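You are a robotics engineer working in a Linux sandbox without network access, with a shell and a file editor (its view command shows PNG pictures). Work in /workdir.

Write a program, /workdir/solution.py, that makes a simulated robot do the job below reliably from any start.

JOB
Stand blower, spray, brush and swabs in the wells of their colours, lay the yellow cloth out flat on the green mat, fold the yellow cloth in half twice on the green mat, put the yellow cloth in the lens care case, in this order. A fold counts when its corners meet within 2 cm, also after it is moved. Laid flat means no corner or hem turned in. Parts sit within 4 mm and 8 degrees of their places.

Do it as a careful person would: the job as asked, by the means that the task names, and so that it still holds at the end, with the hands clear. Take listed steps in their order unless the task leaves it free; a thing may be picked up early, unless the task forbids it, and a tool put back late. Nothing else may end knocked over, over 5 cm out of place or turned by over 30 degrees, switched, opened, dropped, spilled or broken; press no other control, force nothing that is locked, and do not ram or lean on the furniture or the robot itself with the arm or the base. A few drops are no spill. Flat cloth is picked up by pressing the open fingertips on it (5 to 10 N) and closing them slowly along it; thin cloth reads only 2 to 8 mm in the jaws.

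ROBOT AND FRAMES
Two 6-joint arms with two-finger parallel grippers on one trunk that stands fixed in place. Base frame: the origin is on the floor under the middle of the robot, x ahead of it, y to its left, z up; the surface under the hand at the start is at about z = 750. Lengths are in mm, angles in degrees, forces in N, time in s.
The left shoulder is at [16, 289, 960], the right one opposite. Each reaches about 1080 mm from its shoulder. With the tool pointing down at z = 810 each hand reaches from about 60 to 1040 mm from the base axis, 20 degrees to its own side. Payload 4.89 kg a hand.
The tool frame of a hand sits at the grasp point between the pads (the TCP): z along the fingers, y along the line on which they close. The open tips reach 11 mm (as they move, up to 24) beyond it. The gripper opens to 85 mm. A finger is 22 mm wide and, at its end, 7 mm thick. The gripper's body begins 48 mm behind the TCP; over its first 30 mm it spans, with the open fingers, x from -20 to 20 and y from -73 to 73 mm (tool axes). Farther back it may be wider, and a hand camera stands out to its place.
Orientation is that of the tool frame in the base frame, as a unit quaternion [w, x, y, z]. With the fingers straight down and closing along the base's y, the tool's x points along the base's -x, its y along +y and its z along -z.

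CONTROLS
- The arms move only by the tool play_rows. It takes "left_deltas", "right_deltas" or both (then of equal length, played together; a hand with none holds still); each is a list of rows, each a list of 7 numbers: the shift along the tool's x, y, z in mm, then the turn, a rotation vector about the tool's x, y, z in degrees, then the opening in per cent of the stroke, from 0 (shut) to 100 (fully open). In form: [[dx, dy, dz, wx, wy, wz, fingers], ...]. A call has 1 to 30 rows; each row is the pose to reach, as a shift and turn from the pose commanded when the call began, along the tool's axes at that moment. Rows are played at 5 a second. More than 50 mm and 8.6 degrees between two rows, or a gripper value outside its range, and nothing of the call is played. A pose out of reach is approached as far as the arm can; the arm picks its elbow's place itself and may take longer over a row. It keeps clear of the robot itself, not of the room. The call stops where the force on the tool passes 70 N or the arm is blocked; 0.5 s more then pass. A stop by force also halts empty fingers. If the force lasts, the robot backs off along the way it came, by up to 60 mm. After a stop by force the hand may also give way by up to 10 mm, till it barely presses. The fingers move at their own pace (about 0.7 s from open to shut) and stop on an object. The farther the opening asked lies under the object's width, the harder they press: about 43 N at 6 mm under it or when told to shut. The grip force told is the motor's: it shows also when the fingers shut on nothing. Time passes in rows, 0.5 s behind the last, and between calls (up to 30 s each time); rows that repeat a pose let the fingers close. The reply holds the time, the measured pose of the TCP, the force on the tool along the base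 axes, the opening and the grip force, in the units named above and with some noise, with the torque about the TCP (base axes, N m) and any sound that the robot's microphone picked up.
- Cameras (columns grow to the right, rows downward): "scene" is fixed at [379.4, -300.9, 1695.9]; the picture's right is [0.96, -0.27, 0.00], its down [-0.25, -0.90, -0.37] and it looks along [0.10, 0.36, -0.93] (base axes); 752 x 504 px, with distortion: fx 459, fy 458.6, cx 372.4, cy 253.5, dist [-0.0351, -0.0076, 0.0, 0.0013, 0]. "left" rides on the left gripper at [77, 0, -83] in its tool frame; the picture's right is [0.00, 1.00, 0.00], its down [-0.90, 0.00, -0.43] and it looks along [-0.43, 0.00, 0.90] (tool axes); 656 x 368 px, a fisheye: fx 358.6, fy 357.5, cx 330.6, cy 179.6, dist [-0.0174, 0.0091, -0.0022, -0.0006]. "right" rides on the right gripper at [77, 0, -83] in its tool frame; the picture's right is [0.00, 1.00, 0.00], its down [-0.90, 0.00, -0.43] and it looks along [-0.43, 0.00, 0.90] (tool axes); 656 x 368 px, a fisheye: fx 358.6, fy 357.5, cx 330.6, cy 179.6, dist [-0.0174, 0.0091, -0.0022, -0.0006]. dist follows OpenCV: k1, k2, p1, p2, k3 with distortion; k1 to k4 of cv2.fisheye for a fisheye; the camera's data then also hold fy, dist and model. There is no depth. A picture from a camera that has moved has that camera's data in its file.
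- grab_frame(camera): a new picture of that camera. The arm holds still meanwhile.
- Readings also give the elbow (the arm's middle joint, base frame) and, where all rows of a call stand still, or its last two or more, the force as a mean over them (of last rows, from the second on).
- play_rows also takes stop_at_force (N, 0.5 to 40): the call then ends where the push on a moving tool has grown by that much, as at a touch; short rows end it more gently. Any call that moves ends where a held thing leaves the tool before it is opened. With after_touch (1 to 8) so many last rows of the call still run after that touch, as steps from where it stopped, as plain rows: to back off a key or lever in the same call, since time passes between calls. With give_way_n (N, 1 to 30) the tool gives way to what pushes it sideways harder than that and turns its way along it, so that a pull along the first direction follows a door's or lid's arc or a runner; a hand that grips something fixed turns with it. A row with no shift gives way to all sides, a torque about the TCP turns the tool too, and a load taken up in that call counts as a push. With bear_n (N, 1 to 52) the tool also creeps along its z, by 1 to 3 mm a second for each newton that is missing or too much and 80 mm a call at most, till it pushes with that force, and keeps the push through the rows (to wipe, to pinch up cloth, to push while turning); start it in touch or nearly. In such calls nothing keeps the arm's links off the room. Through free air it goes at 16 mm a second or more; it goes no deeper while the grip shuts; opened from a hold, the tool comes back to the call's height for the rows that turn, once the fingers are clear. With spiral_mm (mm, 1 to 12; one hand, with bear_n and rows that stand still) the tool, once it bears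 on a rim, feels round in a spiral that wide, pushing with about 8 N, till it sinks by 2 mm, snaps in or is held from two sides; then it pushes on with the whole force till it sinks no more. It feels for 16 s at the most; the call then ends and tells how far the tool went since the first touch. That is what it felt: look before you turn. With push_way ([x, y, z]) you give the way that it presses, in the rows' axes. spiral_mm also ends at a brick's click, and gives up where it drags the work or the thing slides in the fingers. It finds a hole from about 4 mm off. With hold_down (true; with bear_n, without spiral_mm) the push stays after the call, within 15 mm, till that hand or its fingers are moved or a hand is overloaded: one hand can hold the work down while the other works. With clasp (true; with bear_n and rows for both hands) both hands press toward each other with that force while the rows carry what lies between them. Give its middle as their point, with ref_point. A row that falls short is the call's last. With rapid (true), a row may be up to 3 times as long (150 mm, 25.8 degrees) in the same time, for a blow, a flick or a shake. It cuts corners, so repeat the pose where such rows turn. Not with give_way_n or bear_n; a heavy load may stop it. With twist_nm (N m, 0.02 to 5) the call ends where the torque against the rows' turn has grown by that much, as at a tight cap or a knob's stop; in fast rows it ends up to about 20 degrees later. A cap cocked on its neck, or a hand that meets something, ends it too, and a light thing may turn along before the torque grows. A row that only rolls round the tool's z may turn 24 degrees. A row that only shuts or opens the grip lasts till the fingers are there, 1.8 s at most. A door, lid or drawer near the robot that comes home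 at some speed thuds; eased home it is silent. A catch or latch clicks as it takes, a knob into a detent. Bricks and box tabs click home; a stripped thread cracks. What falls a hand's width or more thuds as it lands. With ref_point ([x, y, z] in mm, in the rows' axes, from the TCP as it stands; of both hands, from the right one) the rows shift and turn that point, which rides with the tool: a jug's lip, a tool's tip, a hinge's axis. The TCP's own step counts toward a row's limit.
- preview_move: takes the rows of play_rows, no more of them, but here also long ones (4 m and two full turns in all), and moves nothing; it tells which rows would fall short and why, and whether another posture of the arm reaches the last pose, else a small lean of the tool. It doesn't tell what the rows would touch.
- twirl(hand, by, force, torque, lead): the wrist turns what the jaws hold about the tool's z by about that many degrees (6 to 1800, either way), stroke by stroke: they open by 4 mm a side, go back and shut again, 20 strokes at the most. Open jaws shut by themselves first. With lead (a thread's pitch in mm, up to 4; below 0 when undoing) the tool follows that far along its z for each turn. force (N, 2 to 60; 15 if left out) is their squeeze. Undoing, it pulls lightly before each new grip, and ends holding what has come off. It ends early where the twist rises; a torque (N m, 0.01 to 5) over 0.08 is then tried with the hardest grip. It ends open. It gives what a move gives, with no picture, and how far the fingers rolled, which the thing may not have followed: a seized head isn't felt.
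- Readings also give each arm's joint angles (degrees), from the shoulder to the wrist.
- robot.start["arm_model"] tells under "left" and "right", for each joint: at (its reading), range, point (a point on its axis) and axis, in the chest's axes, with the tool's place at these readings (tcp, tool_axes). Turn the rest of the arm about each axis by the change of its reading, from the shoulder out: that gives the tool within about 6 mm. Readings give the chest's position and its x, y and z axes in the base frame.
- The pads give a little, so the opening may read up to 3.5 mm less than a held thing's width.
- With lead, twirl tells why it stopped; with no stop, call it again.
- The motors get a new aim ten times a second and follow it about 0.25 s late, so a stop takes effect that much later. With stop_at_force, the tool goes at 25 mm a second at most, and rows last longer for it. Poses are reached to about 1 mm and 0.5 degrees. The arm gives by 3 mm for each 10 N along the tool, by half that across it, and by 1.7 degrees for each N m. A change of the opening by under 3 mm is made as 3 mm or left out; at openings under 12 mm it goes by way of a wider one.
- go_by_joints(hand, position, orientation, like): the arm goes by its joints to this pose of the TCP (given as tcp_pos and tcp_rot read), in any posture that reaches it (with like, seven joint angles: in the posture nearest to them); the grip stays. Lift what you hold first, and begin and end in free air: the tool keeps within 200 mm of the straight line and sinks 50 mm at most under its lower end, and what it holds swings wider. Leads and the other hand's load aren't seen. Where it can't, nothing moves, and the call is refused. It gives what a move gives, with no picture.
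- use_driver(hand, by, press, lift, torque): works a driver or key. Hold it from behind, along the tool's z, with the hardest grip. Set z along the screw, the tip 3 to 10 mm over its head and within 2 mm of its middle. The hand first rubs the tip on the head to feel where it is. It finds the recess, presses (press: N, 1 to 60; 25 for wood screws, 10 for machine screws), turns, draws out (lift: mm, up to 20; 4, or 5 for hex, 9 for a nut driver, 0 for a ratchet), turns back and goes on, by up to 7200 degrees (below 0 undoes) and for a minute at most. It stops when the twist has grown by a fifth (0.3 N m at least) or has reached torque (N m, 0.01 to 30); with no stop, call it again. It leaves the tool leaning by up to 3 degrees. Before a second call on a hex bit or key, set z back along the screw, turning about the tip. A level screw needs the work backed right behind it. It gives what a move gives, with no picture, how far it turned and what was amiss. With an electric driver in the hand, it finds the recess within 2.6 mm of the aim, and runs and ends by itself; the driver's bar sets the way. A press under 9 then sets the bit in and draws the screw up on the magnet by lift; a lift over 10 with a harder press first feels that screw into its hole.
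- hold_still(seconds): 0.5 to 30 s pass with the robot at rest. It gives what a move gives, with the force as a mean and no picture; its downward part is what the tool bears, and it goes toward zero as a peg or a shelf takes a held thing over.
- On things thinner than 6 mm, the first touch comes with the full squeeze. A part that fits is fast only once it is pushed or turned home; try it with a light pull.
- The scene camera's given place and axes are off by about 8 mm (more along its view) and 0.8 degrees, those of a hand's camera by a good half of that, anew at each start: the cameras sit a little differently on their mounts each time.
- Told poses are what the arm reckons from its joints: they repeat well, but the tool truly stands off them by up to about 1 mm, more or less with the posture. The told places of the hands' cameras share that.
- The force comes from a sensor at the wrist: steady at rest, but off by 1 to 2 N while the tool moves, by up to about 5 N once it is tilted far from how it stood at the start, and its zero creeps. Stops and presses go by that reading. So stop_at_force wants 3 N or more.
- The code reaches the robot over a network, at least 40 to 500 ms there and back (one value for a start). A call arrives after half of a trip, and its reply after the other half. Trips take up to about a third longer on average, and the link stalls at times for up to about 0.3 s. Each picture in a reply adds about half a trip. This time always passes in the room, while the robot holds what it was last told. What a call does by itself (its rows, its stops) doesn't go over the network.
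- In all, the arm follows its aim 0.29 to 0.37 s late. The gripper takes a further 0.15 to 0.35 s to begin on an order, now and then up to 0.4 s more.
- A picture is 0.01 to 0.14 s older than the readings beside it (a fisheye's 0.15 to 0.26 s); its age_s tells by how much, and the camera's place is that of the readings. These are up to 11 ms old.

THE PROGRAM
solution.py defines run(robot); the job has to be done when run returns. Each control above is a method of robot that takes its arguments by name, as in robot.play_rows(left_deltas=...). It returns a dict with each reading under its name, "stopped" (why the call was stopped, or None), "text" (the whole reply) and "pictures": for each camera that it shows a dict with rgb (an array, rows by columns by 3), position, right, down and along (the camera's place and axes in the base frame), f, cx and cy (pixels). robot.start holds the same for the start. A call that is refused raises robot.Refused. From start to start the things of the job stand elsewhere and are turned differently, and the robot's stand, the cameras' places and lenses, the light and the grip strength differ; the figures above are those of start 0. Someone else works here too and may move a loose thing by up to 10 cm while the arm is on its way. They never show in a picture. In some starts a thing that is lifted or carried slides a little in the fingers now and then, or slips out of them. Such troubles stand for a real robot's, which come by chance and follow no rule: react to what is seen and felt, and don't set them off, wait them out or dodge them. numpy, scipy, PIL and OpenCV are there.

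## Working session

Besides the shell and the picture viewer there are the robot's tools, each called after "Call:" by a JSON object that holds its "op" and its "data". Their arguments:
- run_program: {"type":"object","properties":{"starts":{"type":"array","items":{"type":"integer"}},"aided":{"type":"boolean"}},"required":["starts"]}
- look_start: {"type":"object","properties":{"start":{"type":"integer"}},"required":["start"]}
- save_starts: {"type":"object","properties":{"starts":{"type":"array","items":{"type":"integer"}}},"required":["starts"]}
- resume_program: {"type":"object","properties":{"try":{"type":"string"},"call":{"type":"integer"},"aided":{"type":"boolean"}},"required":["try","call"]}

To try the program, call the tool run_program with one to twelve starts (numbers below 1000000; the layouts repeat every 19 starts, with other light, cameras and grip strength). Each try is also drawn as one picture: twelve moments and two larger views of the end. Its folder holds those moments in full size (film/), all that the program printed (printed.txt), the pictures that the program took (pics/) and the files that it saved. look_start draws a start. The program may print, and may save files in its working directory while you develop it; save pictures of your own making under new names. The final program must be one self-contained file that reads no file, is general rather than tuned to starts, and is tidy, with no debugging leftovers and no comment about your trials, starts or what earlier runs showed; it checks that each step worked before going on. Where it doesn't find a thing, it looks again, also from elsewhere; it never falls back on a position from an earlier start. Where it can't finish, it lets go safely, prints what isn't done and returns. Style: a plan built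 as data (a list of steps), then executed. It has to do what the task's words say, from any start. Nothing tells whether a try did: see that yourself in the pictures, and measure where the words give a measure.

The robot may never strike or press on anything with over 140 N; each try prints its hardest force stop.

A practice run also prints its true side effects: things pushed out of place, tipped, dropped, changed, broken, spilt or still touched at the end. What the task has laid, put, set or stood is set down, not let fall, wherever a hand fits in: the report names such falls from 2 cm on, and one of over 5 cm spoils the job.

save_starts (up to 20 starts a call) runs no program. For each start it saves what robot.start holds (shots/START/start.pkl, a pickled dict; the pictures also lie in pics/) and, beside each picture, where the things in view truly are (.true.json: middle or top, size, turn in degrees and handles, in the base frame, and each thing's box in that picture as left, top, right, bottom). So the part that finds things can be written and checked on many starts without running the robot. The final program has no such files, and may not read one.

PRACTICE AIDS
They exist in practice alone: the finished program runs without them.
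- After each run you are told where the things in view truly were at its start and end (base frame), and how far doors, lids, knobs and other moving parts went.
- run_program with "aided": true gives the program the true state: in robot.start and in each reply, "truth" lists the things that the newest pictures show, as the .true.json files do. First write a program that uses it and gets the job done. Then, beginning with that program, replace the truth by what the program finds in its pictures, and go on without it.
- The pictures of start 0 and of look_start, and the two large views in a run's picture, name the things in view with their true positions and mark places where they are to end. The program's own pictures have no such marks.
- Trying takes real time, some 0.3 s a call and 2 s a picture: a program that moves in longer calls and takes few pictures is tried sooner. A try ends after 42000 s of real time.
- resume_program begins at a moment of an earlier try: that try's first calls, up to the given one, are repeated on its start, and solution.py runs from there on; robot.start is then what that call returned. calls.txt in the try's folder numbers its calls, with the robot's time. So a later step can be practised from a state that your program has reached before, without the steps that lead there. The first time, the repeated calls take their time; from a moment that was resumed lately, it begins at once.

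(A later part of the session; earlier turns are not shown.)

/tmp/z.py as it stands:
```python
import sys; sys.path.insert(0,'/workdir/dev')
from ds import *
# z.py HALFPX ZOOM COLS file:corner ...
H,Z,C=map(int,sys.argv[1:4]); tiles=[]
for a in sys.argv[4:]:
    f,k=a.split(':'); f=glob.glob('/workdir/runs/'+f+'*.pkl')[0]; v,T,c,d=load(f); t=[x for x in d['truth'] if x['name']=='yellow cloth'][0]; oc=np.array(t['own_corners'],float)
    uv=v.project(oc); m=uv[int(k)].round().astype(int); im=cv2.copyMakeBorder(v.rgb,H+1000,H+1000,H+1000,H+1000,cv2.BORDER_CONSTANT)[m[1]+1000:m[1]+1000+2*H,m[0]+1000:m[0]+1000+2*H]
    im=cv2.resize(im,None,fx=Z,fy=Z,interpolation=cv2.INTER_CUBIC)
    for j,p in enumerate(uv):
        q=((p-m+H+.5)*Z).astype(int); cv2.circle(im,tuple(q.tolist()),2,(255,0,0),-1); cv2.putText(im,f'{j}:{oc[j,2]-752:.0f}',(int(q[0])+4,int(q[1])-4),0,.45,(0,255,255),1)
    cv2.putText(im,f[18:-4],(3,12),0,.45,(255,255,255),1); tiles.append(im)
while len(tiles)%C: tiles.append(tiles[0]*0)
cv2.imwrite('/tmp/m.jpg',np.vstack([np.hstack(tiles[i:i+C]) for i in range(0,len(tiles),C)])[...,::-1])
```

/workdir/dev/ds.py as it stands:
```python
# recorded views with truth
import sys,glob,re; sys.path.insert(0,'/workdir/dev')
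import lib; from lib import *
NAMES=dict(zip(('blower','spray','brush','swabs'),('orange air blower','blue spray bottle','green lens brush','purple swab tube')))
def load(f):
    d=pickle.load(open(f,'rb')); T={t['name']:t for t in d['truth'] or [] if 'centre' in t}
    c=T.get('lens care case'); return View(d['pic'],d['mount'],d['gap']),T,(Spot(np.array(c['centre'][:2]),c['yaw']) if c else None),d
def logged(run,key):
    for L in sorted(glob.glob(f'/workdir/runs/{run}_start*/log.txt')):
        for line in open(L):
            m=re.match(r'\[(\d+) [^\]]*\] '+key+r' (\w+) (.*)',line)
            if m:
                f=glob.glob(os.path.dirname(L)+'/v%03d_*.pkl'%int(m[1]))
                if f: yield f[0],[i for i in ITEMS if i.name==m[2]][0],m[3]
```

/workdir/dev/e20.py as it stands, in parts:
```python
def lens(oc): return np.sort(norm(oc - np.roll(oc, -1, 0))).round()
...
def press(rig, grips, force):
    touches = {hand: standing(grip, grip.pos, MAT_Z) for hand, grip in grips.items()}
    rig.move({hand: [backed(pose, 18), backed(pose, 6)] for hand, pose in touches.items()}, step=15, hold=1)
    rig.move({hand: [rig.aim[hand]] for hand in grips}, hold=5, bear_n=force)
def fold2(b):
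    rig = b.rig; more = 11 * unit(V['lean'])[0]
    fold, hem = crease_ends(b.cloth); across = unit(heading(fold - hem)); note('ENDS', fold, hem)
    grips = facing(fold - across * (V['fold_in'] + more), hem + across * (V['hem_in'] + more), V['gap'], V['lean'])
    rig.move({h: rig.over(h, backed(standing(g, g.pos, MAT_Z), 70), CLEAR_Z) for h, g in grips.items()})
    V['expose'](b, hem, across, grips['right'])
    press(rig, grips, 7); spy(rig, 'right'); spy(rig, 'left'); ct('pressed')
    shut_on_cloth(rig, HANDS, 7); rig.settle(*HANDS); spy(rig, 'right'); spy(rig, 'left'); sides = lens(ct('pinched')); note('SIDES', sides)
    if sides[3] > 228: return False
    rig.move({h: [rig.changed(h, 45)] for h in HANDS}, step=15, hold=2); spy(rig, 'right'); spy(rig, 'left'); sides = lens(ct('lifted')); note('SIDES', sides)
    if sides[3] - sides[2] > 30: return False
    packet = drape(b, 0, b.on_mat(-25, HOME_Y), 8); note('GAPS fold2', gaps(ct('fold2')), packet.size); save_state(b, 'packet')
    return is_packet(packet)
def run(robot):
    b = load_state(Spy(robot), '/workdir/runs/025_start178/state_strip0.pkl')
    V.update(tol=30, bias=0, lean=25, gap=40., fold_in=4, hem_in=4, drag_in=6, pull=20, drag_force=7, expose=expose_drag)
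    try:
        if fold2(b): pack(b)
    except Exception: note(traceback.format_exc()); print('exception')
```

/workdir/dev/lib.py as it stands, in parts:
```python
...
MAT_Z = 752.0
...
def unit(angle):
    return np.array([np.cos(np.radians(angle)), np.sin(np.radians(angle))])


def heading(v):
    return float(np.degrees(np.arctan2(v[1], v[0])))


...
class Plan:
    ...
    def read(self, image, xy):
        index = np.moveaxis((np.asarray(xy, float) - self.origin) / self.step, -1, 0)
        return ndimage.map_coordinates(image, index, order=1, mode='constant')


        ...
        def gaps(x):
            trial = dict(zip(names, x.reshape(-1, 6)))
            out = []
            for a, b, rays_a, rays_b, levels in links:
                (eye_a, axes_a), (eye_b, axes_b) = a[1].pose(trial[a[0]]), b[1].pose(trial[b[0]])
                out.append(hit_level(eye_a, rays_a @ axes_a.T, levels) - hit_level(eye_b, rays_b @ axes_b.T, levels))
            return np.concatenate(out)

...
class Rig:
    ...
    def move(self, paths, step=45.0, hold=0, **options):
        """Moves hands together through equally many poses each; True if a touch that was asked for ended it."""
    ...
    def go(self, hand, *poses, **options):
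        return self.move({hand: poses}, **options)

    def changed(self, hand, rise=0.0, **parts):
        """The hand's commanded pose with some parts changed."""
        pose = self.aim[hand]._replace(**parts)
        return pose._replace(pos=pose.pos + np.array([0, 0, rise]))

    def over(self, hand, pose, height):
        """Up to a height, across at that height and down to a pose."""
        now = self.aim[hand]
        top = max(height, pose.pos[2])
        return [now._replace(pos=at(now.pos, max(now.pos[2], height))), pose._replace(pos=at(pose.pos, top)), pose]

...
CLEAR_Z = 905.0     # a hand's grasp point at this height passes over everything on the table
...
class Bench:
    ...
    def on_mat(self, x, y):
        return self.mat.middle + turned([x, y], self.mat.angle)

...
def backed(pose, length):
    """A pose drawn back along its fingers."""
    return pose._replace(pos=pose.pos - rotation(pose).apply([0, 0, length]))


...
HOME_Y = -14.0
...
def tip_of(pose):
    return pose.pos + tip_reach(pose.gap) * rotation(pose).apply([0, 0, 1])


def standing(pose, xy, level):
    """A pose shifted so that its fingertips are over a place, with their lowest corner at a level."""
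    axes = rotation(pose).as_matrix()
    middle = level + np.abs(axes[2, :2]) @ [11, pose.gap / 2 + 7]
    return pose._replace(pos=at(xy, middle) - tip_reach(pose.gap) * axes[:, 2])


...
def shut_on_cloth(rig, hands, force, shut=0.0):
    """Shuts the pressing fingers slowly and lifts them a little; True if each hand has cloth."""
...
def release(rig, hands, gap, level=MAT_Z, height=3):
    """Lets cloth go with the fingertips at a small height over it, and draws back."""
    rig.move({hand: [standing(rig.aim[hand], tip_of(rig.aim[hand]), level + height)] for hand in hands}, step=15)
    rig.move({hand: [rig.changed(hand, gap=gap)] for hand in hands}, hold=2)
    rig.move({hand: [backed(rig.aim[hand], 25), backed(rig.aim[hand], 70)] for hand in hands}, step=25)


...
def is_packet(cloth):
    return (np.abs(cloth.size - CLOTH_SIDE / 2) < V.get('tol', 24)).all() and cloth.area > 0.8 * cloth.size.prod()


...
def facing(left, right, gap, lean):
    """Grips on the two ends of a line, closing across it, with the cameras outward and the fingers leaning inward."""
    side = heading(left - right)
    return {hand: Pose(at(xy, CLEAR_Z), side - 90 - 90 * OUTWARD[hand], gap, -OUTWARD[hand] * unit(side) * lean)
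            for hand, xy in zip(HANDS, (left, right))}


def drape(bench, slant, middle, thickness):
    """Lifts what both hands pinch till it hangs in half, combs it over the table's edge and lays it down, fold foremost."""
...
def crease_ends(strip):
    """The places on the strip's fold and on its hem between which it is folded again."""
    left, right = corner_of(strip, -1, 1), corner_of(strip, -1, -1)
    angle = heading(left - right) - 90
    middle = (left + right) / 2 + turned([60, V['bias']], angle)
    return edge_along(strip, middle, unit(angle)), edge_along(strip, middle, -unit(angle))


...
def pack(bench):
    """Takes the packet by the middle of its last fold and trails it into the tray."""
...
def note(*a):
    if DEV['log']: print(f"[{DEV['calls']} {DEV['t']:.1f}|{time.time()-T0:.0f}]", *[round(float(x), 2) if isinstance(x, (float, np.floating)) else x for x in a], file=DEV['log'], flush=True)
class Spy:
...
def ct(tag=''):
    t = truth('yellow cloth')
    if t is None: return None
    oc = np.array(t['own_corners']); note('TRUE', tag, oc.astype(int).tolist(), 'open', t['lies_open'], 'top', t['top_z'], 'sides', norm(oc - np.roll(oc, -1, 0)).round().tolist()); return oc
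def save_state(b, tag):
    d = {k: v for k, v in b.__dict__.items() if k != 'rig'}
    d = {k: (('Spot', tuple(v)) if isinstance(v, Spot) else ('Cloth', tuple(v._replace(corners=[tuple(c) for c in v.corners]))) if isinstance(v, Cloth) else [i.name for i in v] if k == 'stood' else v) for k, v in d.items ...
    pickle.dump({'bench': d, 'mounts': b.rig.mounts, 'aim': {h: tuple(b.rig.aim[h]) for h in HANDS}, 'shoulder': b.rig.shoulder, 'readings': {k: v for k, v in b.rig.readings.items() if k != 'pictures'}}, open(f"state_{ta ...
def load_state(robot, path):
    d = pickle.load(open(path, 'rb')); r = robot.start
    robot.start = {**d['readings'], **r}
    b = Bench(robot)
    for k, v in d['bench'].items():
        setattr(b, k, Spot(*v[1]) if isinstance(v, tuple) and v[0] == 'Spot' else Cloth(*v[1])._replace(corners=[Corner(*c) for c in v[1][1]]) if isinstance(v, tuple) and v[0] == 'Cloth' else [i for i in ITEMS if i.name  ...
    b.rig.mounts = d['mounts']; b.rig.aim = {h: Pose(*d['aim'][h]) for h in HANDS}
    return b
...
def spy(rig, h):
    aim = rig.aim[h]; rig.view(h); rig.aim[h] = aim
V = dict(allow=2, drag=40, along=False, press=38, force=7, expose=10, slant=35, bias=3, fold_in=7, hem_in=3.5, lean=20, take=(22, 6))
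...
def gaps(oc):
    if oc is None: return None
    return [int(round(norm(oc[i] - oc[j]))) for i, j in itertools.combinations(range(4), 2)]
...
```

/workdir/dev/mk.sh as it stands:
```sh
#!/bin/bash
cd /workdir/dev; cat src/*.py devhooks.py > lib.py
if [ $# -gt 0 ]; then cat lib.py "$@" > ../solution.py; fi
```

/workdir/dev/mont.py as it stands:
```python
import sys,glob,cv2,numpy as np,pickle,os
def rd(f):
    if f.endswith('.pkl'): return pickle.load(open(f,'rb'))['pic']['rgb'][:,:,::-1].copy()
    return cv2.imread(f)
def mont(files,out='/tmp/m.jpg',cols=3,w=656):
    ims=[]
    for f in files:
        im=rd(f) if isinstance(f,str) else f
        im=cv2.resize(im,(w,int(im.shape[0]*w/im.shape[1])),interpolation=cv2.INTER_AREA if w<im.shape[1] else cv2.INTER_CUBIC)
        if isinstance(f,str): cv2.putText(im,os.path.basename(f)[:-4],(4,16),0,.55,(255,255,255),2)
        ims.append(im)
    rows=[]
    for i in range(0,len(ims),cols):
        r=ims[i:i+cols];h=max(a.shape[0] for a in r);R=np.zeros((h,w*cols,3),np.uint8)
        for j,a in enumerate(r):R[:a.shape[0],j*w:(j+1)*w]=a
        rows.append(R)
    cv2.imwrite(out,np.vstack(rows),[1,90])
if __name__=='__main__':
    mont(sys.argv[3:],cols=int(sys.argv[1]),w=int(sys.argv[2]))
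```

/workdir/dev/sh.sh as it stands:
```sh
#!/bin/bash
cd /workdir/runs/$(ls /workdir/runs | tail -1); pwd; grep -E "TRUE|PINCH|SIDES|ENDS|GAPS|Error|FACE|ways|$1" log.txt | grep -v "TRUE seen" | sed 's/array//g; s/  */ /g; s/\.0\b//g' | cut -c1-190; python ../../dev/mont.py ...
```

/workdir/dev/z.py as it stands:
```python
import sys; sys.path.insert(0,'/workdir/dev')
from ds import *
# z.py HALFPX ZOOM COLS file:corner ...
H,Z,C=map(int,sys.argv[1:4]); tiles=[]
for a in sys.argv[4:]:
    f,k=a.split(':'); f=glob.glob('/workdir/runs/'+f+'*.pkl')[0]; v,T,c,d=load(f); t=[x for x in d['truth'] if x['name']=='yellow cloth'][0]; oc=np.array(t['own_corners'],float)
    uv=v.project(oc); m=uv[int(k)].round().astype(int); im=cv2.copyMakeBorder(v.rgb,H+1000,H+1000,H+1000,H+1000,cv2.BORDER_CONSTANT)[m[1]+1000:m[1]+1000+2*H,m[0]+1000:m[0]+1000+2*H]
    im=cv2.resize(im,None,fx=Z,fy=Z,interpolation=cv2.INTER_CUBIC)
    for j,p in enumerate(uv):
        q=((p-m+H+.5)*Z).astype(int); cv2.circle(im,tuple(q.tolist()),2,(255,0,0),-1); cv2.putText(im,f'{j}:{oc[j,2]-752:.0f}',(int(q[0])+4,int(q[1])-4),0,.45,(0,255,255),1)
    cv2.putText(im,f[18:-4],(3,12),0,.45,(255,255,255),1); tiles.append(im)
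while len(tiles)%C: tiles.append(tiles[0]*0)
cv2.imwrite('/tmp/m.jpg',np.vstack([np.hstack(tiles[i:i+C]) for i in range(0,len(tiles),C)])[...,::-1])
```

View /tmp/m.jpg

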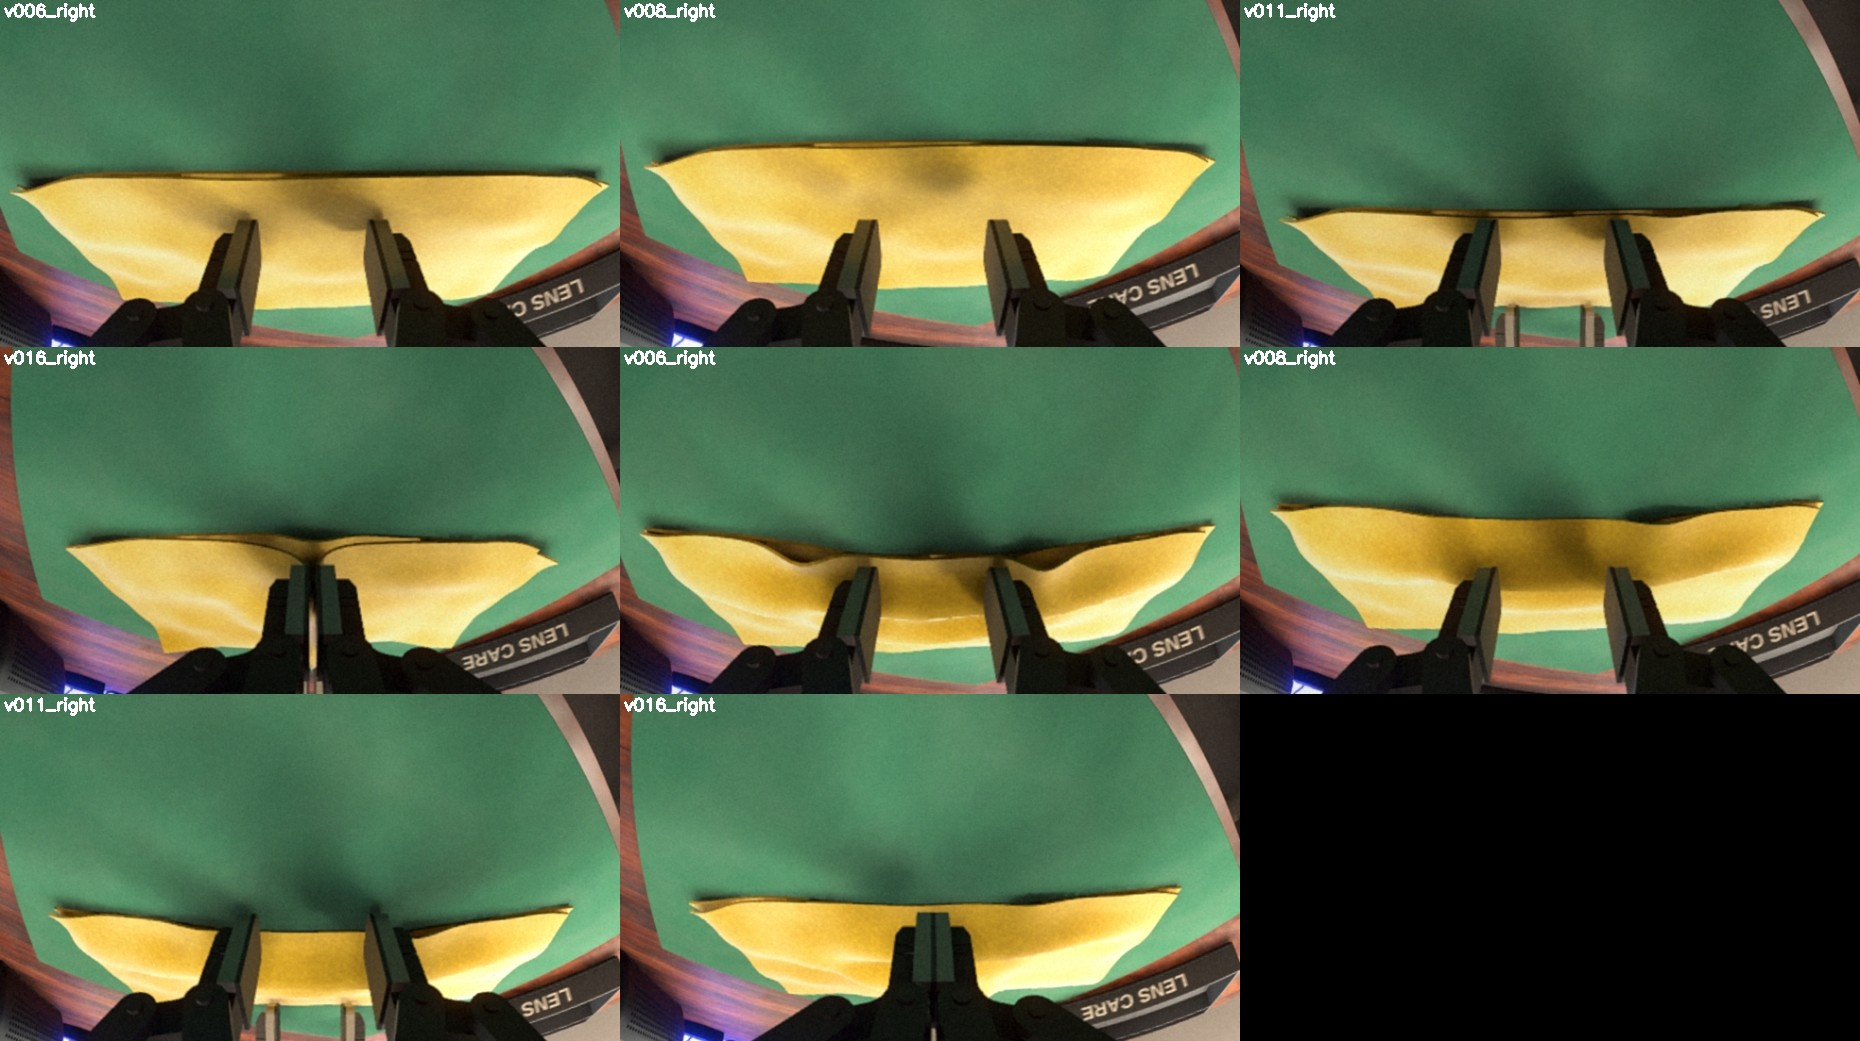

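```bash
cd /workdir/dev
python - <<'E'
import re
s=open('e20.py').read()
i=s.index('def fold2(b):')
s=s[:i]+'''def fold2(b):
    rig = b.rig; more = 11 * unit(V['lean'])[0]
    fold, hem = crease_ends(b.cloth); across = unit(heading(fold - hem)); note('ENDS', fold, hem)
    grips = facing(fold - across * (V['fold_in'] + more), hem + across * (V['hem_in'] + more), V['gap'], V['lean'])
    rig.move({h: rig.over(h, backed(standing(g, g.pos, MAT_Z), 70), CLEAR_Z) for h, g in grips.items()})
    press(rig, {'left': grips['left']}, 7); shut_on_cloth(rig, ['left'], 7); low = rig.aim['left']; spy(rig, 'right'); ct('fold pinched')
    for rise in V['rises']:
        back = 112 - np.sqrt(112 ** 2 - rise ** 2)
        rig.go('left', standing(low, tip_of(low)[:2] - across * back, MAT_Z + rise), step=10, hold=1); spy(rig, 'right'); ct('tent')
        press(rig, {'right': grips['right']}, 7); spy(rig, 'right'); ct('pressed')
        shut_on_cloth(rig, ['right'], 7); spy(rig, 'right'); sides = lens(ct('pinched')); note('SIDES', sides)
        rig.move({'left': [standing(low, tip_of(low)[:2] + across * 0, MAT_Z + 60)], 'right': [rig.changed('right', 46)]}, step=15, hold=2); spy(rig, 'right'); spy(rig, 'left'); sides = lens(ct('lifted')); note('SIDES', sides)
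        if sides[3] - sides[2] < 25: break
        release(rig, ['right'], 40)
    else: return False
    packet = drape(b, 0, b.on_mat(-25, HOME_Y), 8); note('GAPS fold2', gaps(ct('fold2')), packet.size); save_state(b, 'packet')
    return is_packet(packet)
def run(robot):
    b = load_state(Spy(robot), '/workdir/runs/025_start178/state_strip0.pkl')
    V.update(tol=30, bias=0, lean=25, gap=40., fold_in=5, hem_in=6, rises=(55,))
    try:
        if fold2(b): pack(b)
    except Exception: note(traceback.format_exc()); print('exception')
'''
open('e20.py','w').write(s)
E
./mk.sh e20.py
```

```text
(no output)
```

Call:
{"op": "resume_program", "data": {"try": "025_start178", "call": 101, "aided": true}}

```text
start 178: the program ran to its end; ended at 309 s after 51 calls; force stops 0; side effects: none; picture: runs/028_start178/film.png
truly, at the start (base frame, mm): lens care case middle [563.0, 177.0, 766.0], turned -19.0 degrees; orange air blower middle [471.0, -236.0, 799.0], turned 100.0 degrees; blue spray bottle middle [474.0, -469.0, 791.0], turned -47.0 degrees; green lens brush middle [466.0, -300.0, 794.0], turned 124.0 degrees; purple swab tube middle [518.0, -341.0, 787.0], turned -135.0 degrees; yellow cloth middle [618.0, -301.0, 767.0], its own corners [[630.0, -200.0, 751.0], [580.0, -280.0, 751.0], [547.0, -411.0, 751.0], [713.0, -287.0, 755.0]], 35% lying open; green mat top [544.0, 10.0, 752.0], turned -90.0 degrees; lens care case top [551.0, 142.0, 757.0], turned -19.0 degrees; lens cap middle [783.0, -433.0, 822.0], turned -78.0 degrees; focus ring middle [792.0, -431.0, 822.0], turned to 20.0 degrees (shut 0.0, open 120.0); console power button middle [824.0, 57.0, 788.0], slid to -0.0 (shut 0.0, open 2.0); tilt foot middle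 [826.0, -356.0, 857.0], turned -77.0 degrees; rubber foot middle [831.0, -222.0, 868.0], turned -78.0 degrees; rubber foot middle [880.0, -445.0, 868.0], turned -78.0 degrees; red video plug middle [526.0, -703.0, 756.0], turned 0.0 degrees; white power plug middle [483.0, -703.0, 755.0], turned 0.0 degrees
truly, at the end (base frame, mm): lens care case middle [562.0, 325.0, 765.0], turned -19.0 degrees; orange air blower middle [471.0, -236.0, 799.0], turned 100.0 degrees; blue spray bottle middle [474.0, -469.0, 791.0], turned -47.0 degrees; green lens brush middle [466.0, -300.0, 794.0], turned 124.0 degrees; purple swab tube middle [518.0, -341.0, 787.0], turned -135.0 degrees; yellow cloth middle [547.0, 307.0, 766.0], its own corners [[480.0, 298.0, 773.0], [473.0, 293.0, 779.0], [464.0, 324.0, 773.0], [466.0, 308.0, 782.0]], 27% lying open; green mat top [544.0, 10.0, 752.0], turned -90.0 degrees; lens care case top [550.0, 290.0, 756.0], turned -19.0 degrees; white power plug middle [441.0, -703.0, 755.0], turned 0.0 degrees; white power plug middle [483.0, -703.0, 755.0], turned 0.0 degrees; remote control middle [770.0, 450.0, 759.0], turned -6.0 degrees; red video plug middle [526.0, -703.0, 756.0], turned 0.0 degrees; red video plug middle [568.0, -703.0, 756.0], turned 0.0 degrees; console power button middle [824.0, 57.0, 788.0], slid to -0.0 (shut 0.0, open 2.0); white power lead middle [462.0, -831.0, 753.0]
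truly, parts that move: focus ring turns from 0 (shut) to 120 (open) degrees: 20 at the start, 20 to 20 on the way, 20 at the end; console power button slides from 0 (shut) to 2 (open) mm: -0 at the start, -0 to -0 on the way, -0 at the end
exception
```

```bash
/workdir/dev/sh.sh bear 4 480
```

```text
/workdir/runs/028_start178
[0 0|2] ENDS [591.03 39.61] [489.48 -31.64]
[3 228.3|51] move None {'bear_n': 7} ('left', ([587. , 35.3, 778.5]), ([1.1, 0.1, 7.5]), 39.6)
[4 231|88] move None {'bear_n': 7} ('left', ([587.1, 35. , 779.2]), ([-0.8, 2. , 8.7]), 3.6)
[5 232.2|105] PINCH [3.6] [3.3]
[6 232.2|108] TRUE fold pinched [[571, -123, 761], [570, -121, 757], [434, 80, 757], [438, 77, 758]] open 0.48 top 782 sides [5, 243, 5, 240]
[8 234.3|131] TRUE tent [[572, -112, 760], [570, -111, 757], [443, 77, 764], [445, 75, 764]] open 0.4 top 824 sides [4, 227, 3, 226]
[10 238.2|175] move None {'bear_n': 7} ('right', ([494.5, -26.1, 776.2]), ([1. , 0.7, 2.4]), 39.3)
[11 238.2|177] TRUE pressed [[572, -112, 761], [570, -111, 756], [443, 77, 765], [446, 75, 764]] open 0.38 top 824 sides [5, 227, 4, 226]
[12 241|209] move None {'bear_n': 7} ('right', ([494.2, -26.9, 777.5]), ([-2.2, -2.4, 7.1]), 3.6)
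[13 242.2|223] PINCH [3.6] [3.6]
[14 242.2|225] TRUE pinched [[562, -108, 755], [564, -106, 753], [446, 66, 765], [448, 64, 765]] open 0.36 top 824 sides [3, 209, 3, 207]
[14 242.2|225] SIDES [ 3. 3. 207. 209.]
[17 244.3|256] TRUE lifted [[536, -87, 759], [537, -83, 753], [451, 41, 753], [453, 40, 755]] open 0.31 top 837 sides [7, 151, 3, 152]
[17 244.3|256] SIDES [ 3. 7. 151. 152.]
[20 249.3|341] TRUE hanging [[383, -50, 791], [361, -35, 790], [332, -63, 802], [331, -57, 805]] open 0.15 top 910 sides [27, 42, 7, 54]
[20 249.3|341] GAPS hanging [27, 54, 54, 42, 40, 7]
[21 254.6|427] TRUE held [[483, -54, 755], [477, -3, 768], [461, -60, 753], [461, -57, 755]] open 0.24 top 792 sides [53, 61, 4, 22]
[21 254.6|427] GAPS held [53, 23, 22, 61, 58, 4] [3.3, 3.6]
[27 263.1|484] TRUE fold2 [[483, -54, 755], [477, -4, 768], [461, -59, 754], [459, -56, 755]] open 0.25 top 786 sides [52, 59, 4, 24]
[27 263.1|484] GAPS fold2 [52, 23, 24, 59, 57, 4] [137. 119.]
[30 269.3|501] ways [[23, -19, -90], [23, -19, 90], [21, 71, -90], [16, 161, -90]]
[35 278.5|558] move None {'bear_n': 6} ('left', ([581.5, 0.3, 779. ]), ([-0.3, -0.5, 4.3]), 34.3)
[36 286|707] move None {'bear_n': 6} ('left', ([567.5, 1.2, 779.9]), ([ 4. , -0.7, 6.4]), 6.3)
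[37 287.1|736] FOLD PINCH 5.3 [565.8 1.1 781.1]
[40 290.1|793] TRUE hang [[527, -28, 782], [508, -13, 784], [482, -8, 773], [487, -29, 786]] open 0.13 top 920 sides [24, 29, 25, 40]
[40 290.1|793] GAPS hang [24, 50, 40, 29, 26, 25] 2
[40 290.1|793] ways [[23, -19, 90]]
[43 294.3|855] ways [[23, -19, 90]]
[46 301.6|973] TRUE laid [[484, 296, 775], [479, 290, 782], [468, 322, 777], [471, 305, 786]] open 0.26 top 788 sides [10, 34, 19, 19]
[46 301.6|973] GAPS laid [10, 31, 19, 34, 17, 19] [-1. 0.1 1.9]
[51 309.3|1068] TRUE tray [[480, 298, 773], [473, 293, 779], [464, 324, 773], [466, 308, 782]] open 0.27 top 782 sides [10, 33, 18, 19]
[51 309.3|1068] GAPS tray [10, 31, 19, 33, 17, 18] [142.12 135.35]
```

View /tmp/m.jpg

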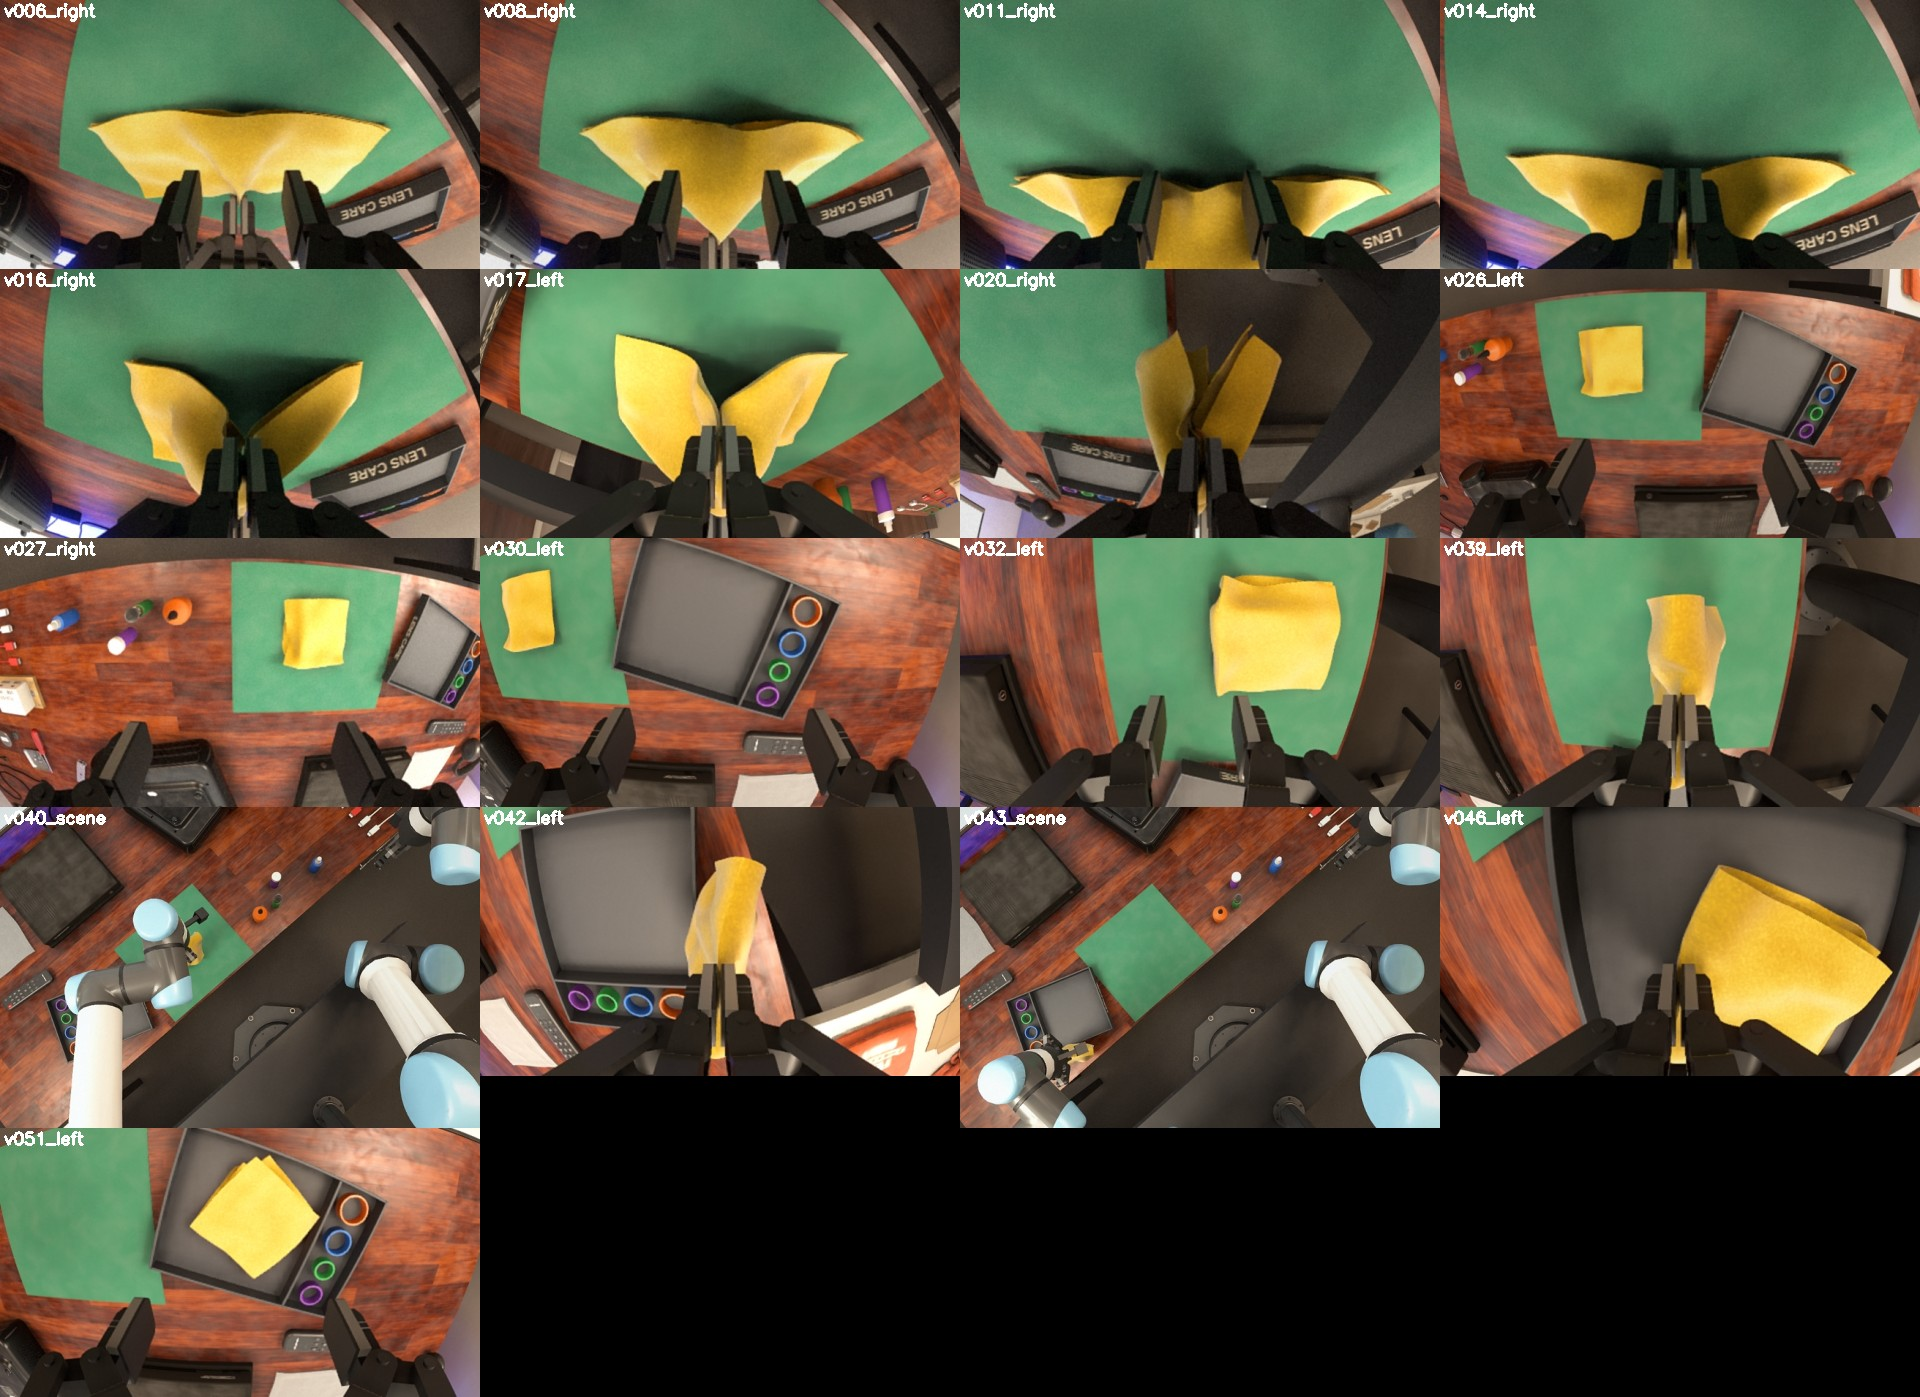

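```bash
cd /workdir/dev; python z.py 110 3 3 028_start178/v016_right:0 028_start178/v016_right:2 028_start178/v020_right:1 028_start178/v027_right:1 028_start178/v032_left:1 028_start178/v039_left:1; grep -E "move" ../runs/028_start178/log.txt | sed 's/array//g; s/  */ /g; s/\.0\b//g' | cut -c1-200 | sed -n 10,20p
```

```text
[13 242.2|223] move None {} ('right', ([494. , -26.7, 789.1]), ([0.3, 0. , 0.1]), 3.6)
[15 244.3|249] move None {} ('left', ([585.6, 35.1, 837.4]), ([-1. , -0.2, 0.4]), 3.3) ('right', ([494.3, -26.7, 835.4]), ([ 0.3, -0.2, -0.9]), 3.6)
[18 246.1|277] move None {} ('left', ([586.5, 35.4, 909.3]), ([-0.6, -0.2, 0. ]), 3.3) ('right', ([494.5, -26.6, 910.4]), ([ 0.4, -0.2, -0.5]), 3.6)
[19 249.3|336] move None {} ('left', ([366.5, 52.7, 910.7]), ([-0.3, 0.3, 0. ]), 3.3) ('right', ([366.9, -57.7, 911. ]), ([ 0.5, -0.4, 2.3]), 3.6)
[21 254.6|427] move None {} ('left', ([561.4, 52.9, 793.1]), ([-0.6, 0.2, 0.2]), 3.3) ('right', ([562.3, -58.8, 793.1]), ([ 0. , -0.2, 2.4]), 3.6)
[22 255.4|441] move None {} ('left', ([561.8, 53. , 786.9]), ([0.7, 1. , 2.8]), 3.3) ('right', ([562.3, -58.8, 786.5]), ([ 0.3, -0.1, 2.4]), 3.6)
[23 257.1|460] move None {} ('left', ([561.4, 52.7, 785.6]), ([-0.2, 0.4, 0.3]), 30) ('right', ([562.2, -58.8, 786.6]), ([ 0.4, -0.2, 2.2]), 30.4)
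[24 258.4|468] move None {} ('left', ([560.4, 81.8, 849.2]), ([-0.1, -0.2, -0.4]), 30) ('right', ([563.2, -88.9, 849.3]), ([0.2, 0.1, 1.9]), 30.4)
[25 263.1|481] move None {} ('left', ([ 460.9, 129. , 1116.5]), ([ 0. , -0.3, -0.4]), 84.8) ('right', ([ 459.9, -133. , 1117.3]), ([ 0. , 0.4, -0.3]), 85.1)
[28 266.6|492] move None {} ('right', ([ 339. , -519.5, 1029.1]), ([-0.3, 0.1, -0.4]), 85.1)
[29 269.3|499] move None {} ('left', ([ 533.1, 324. , 1016.6]), ([-0.1, 0.1, 0.6]), 84.8)
```

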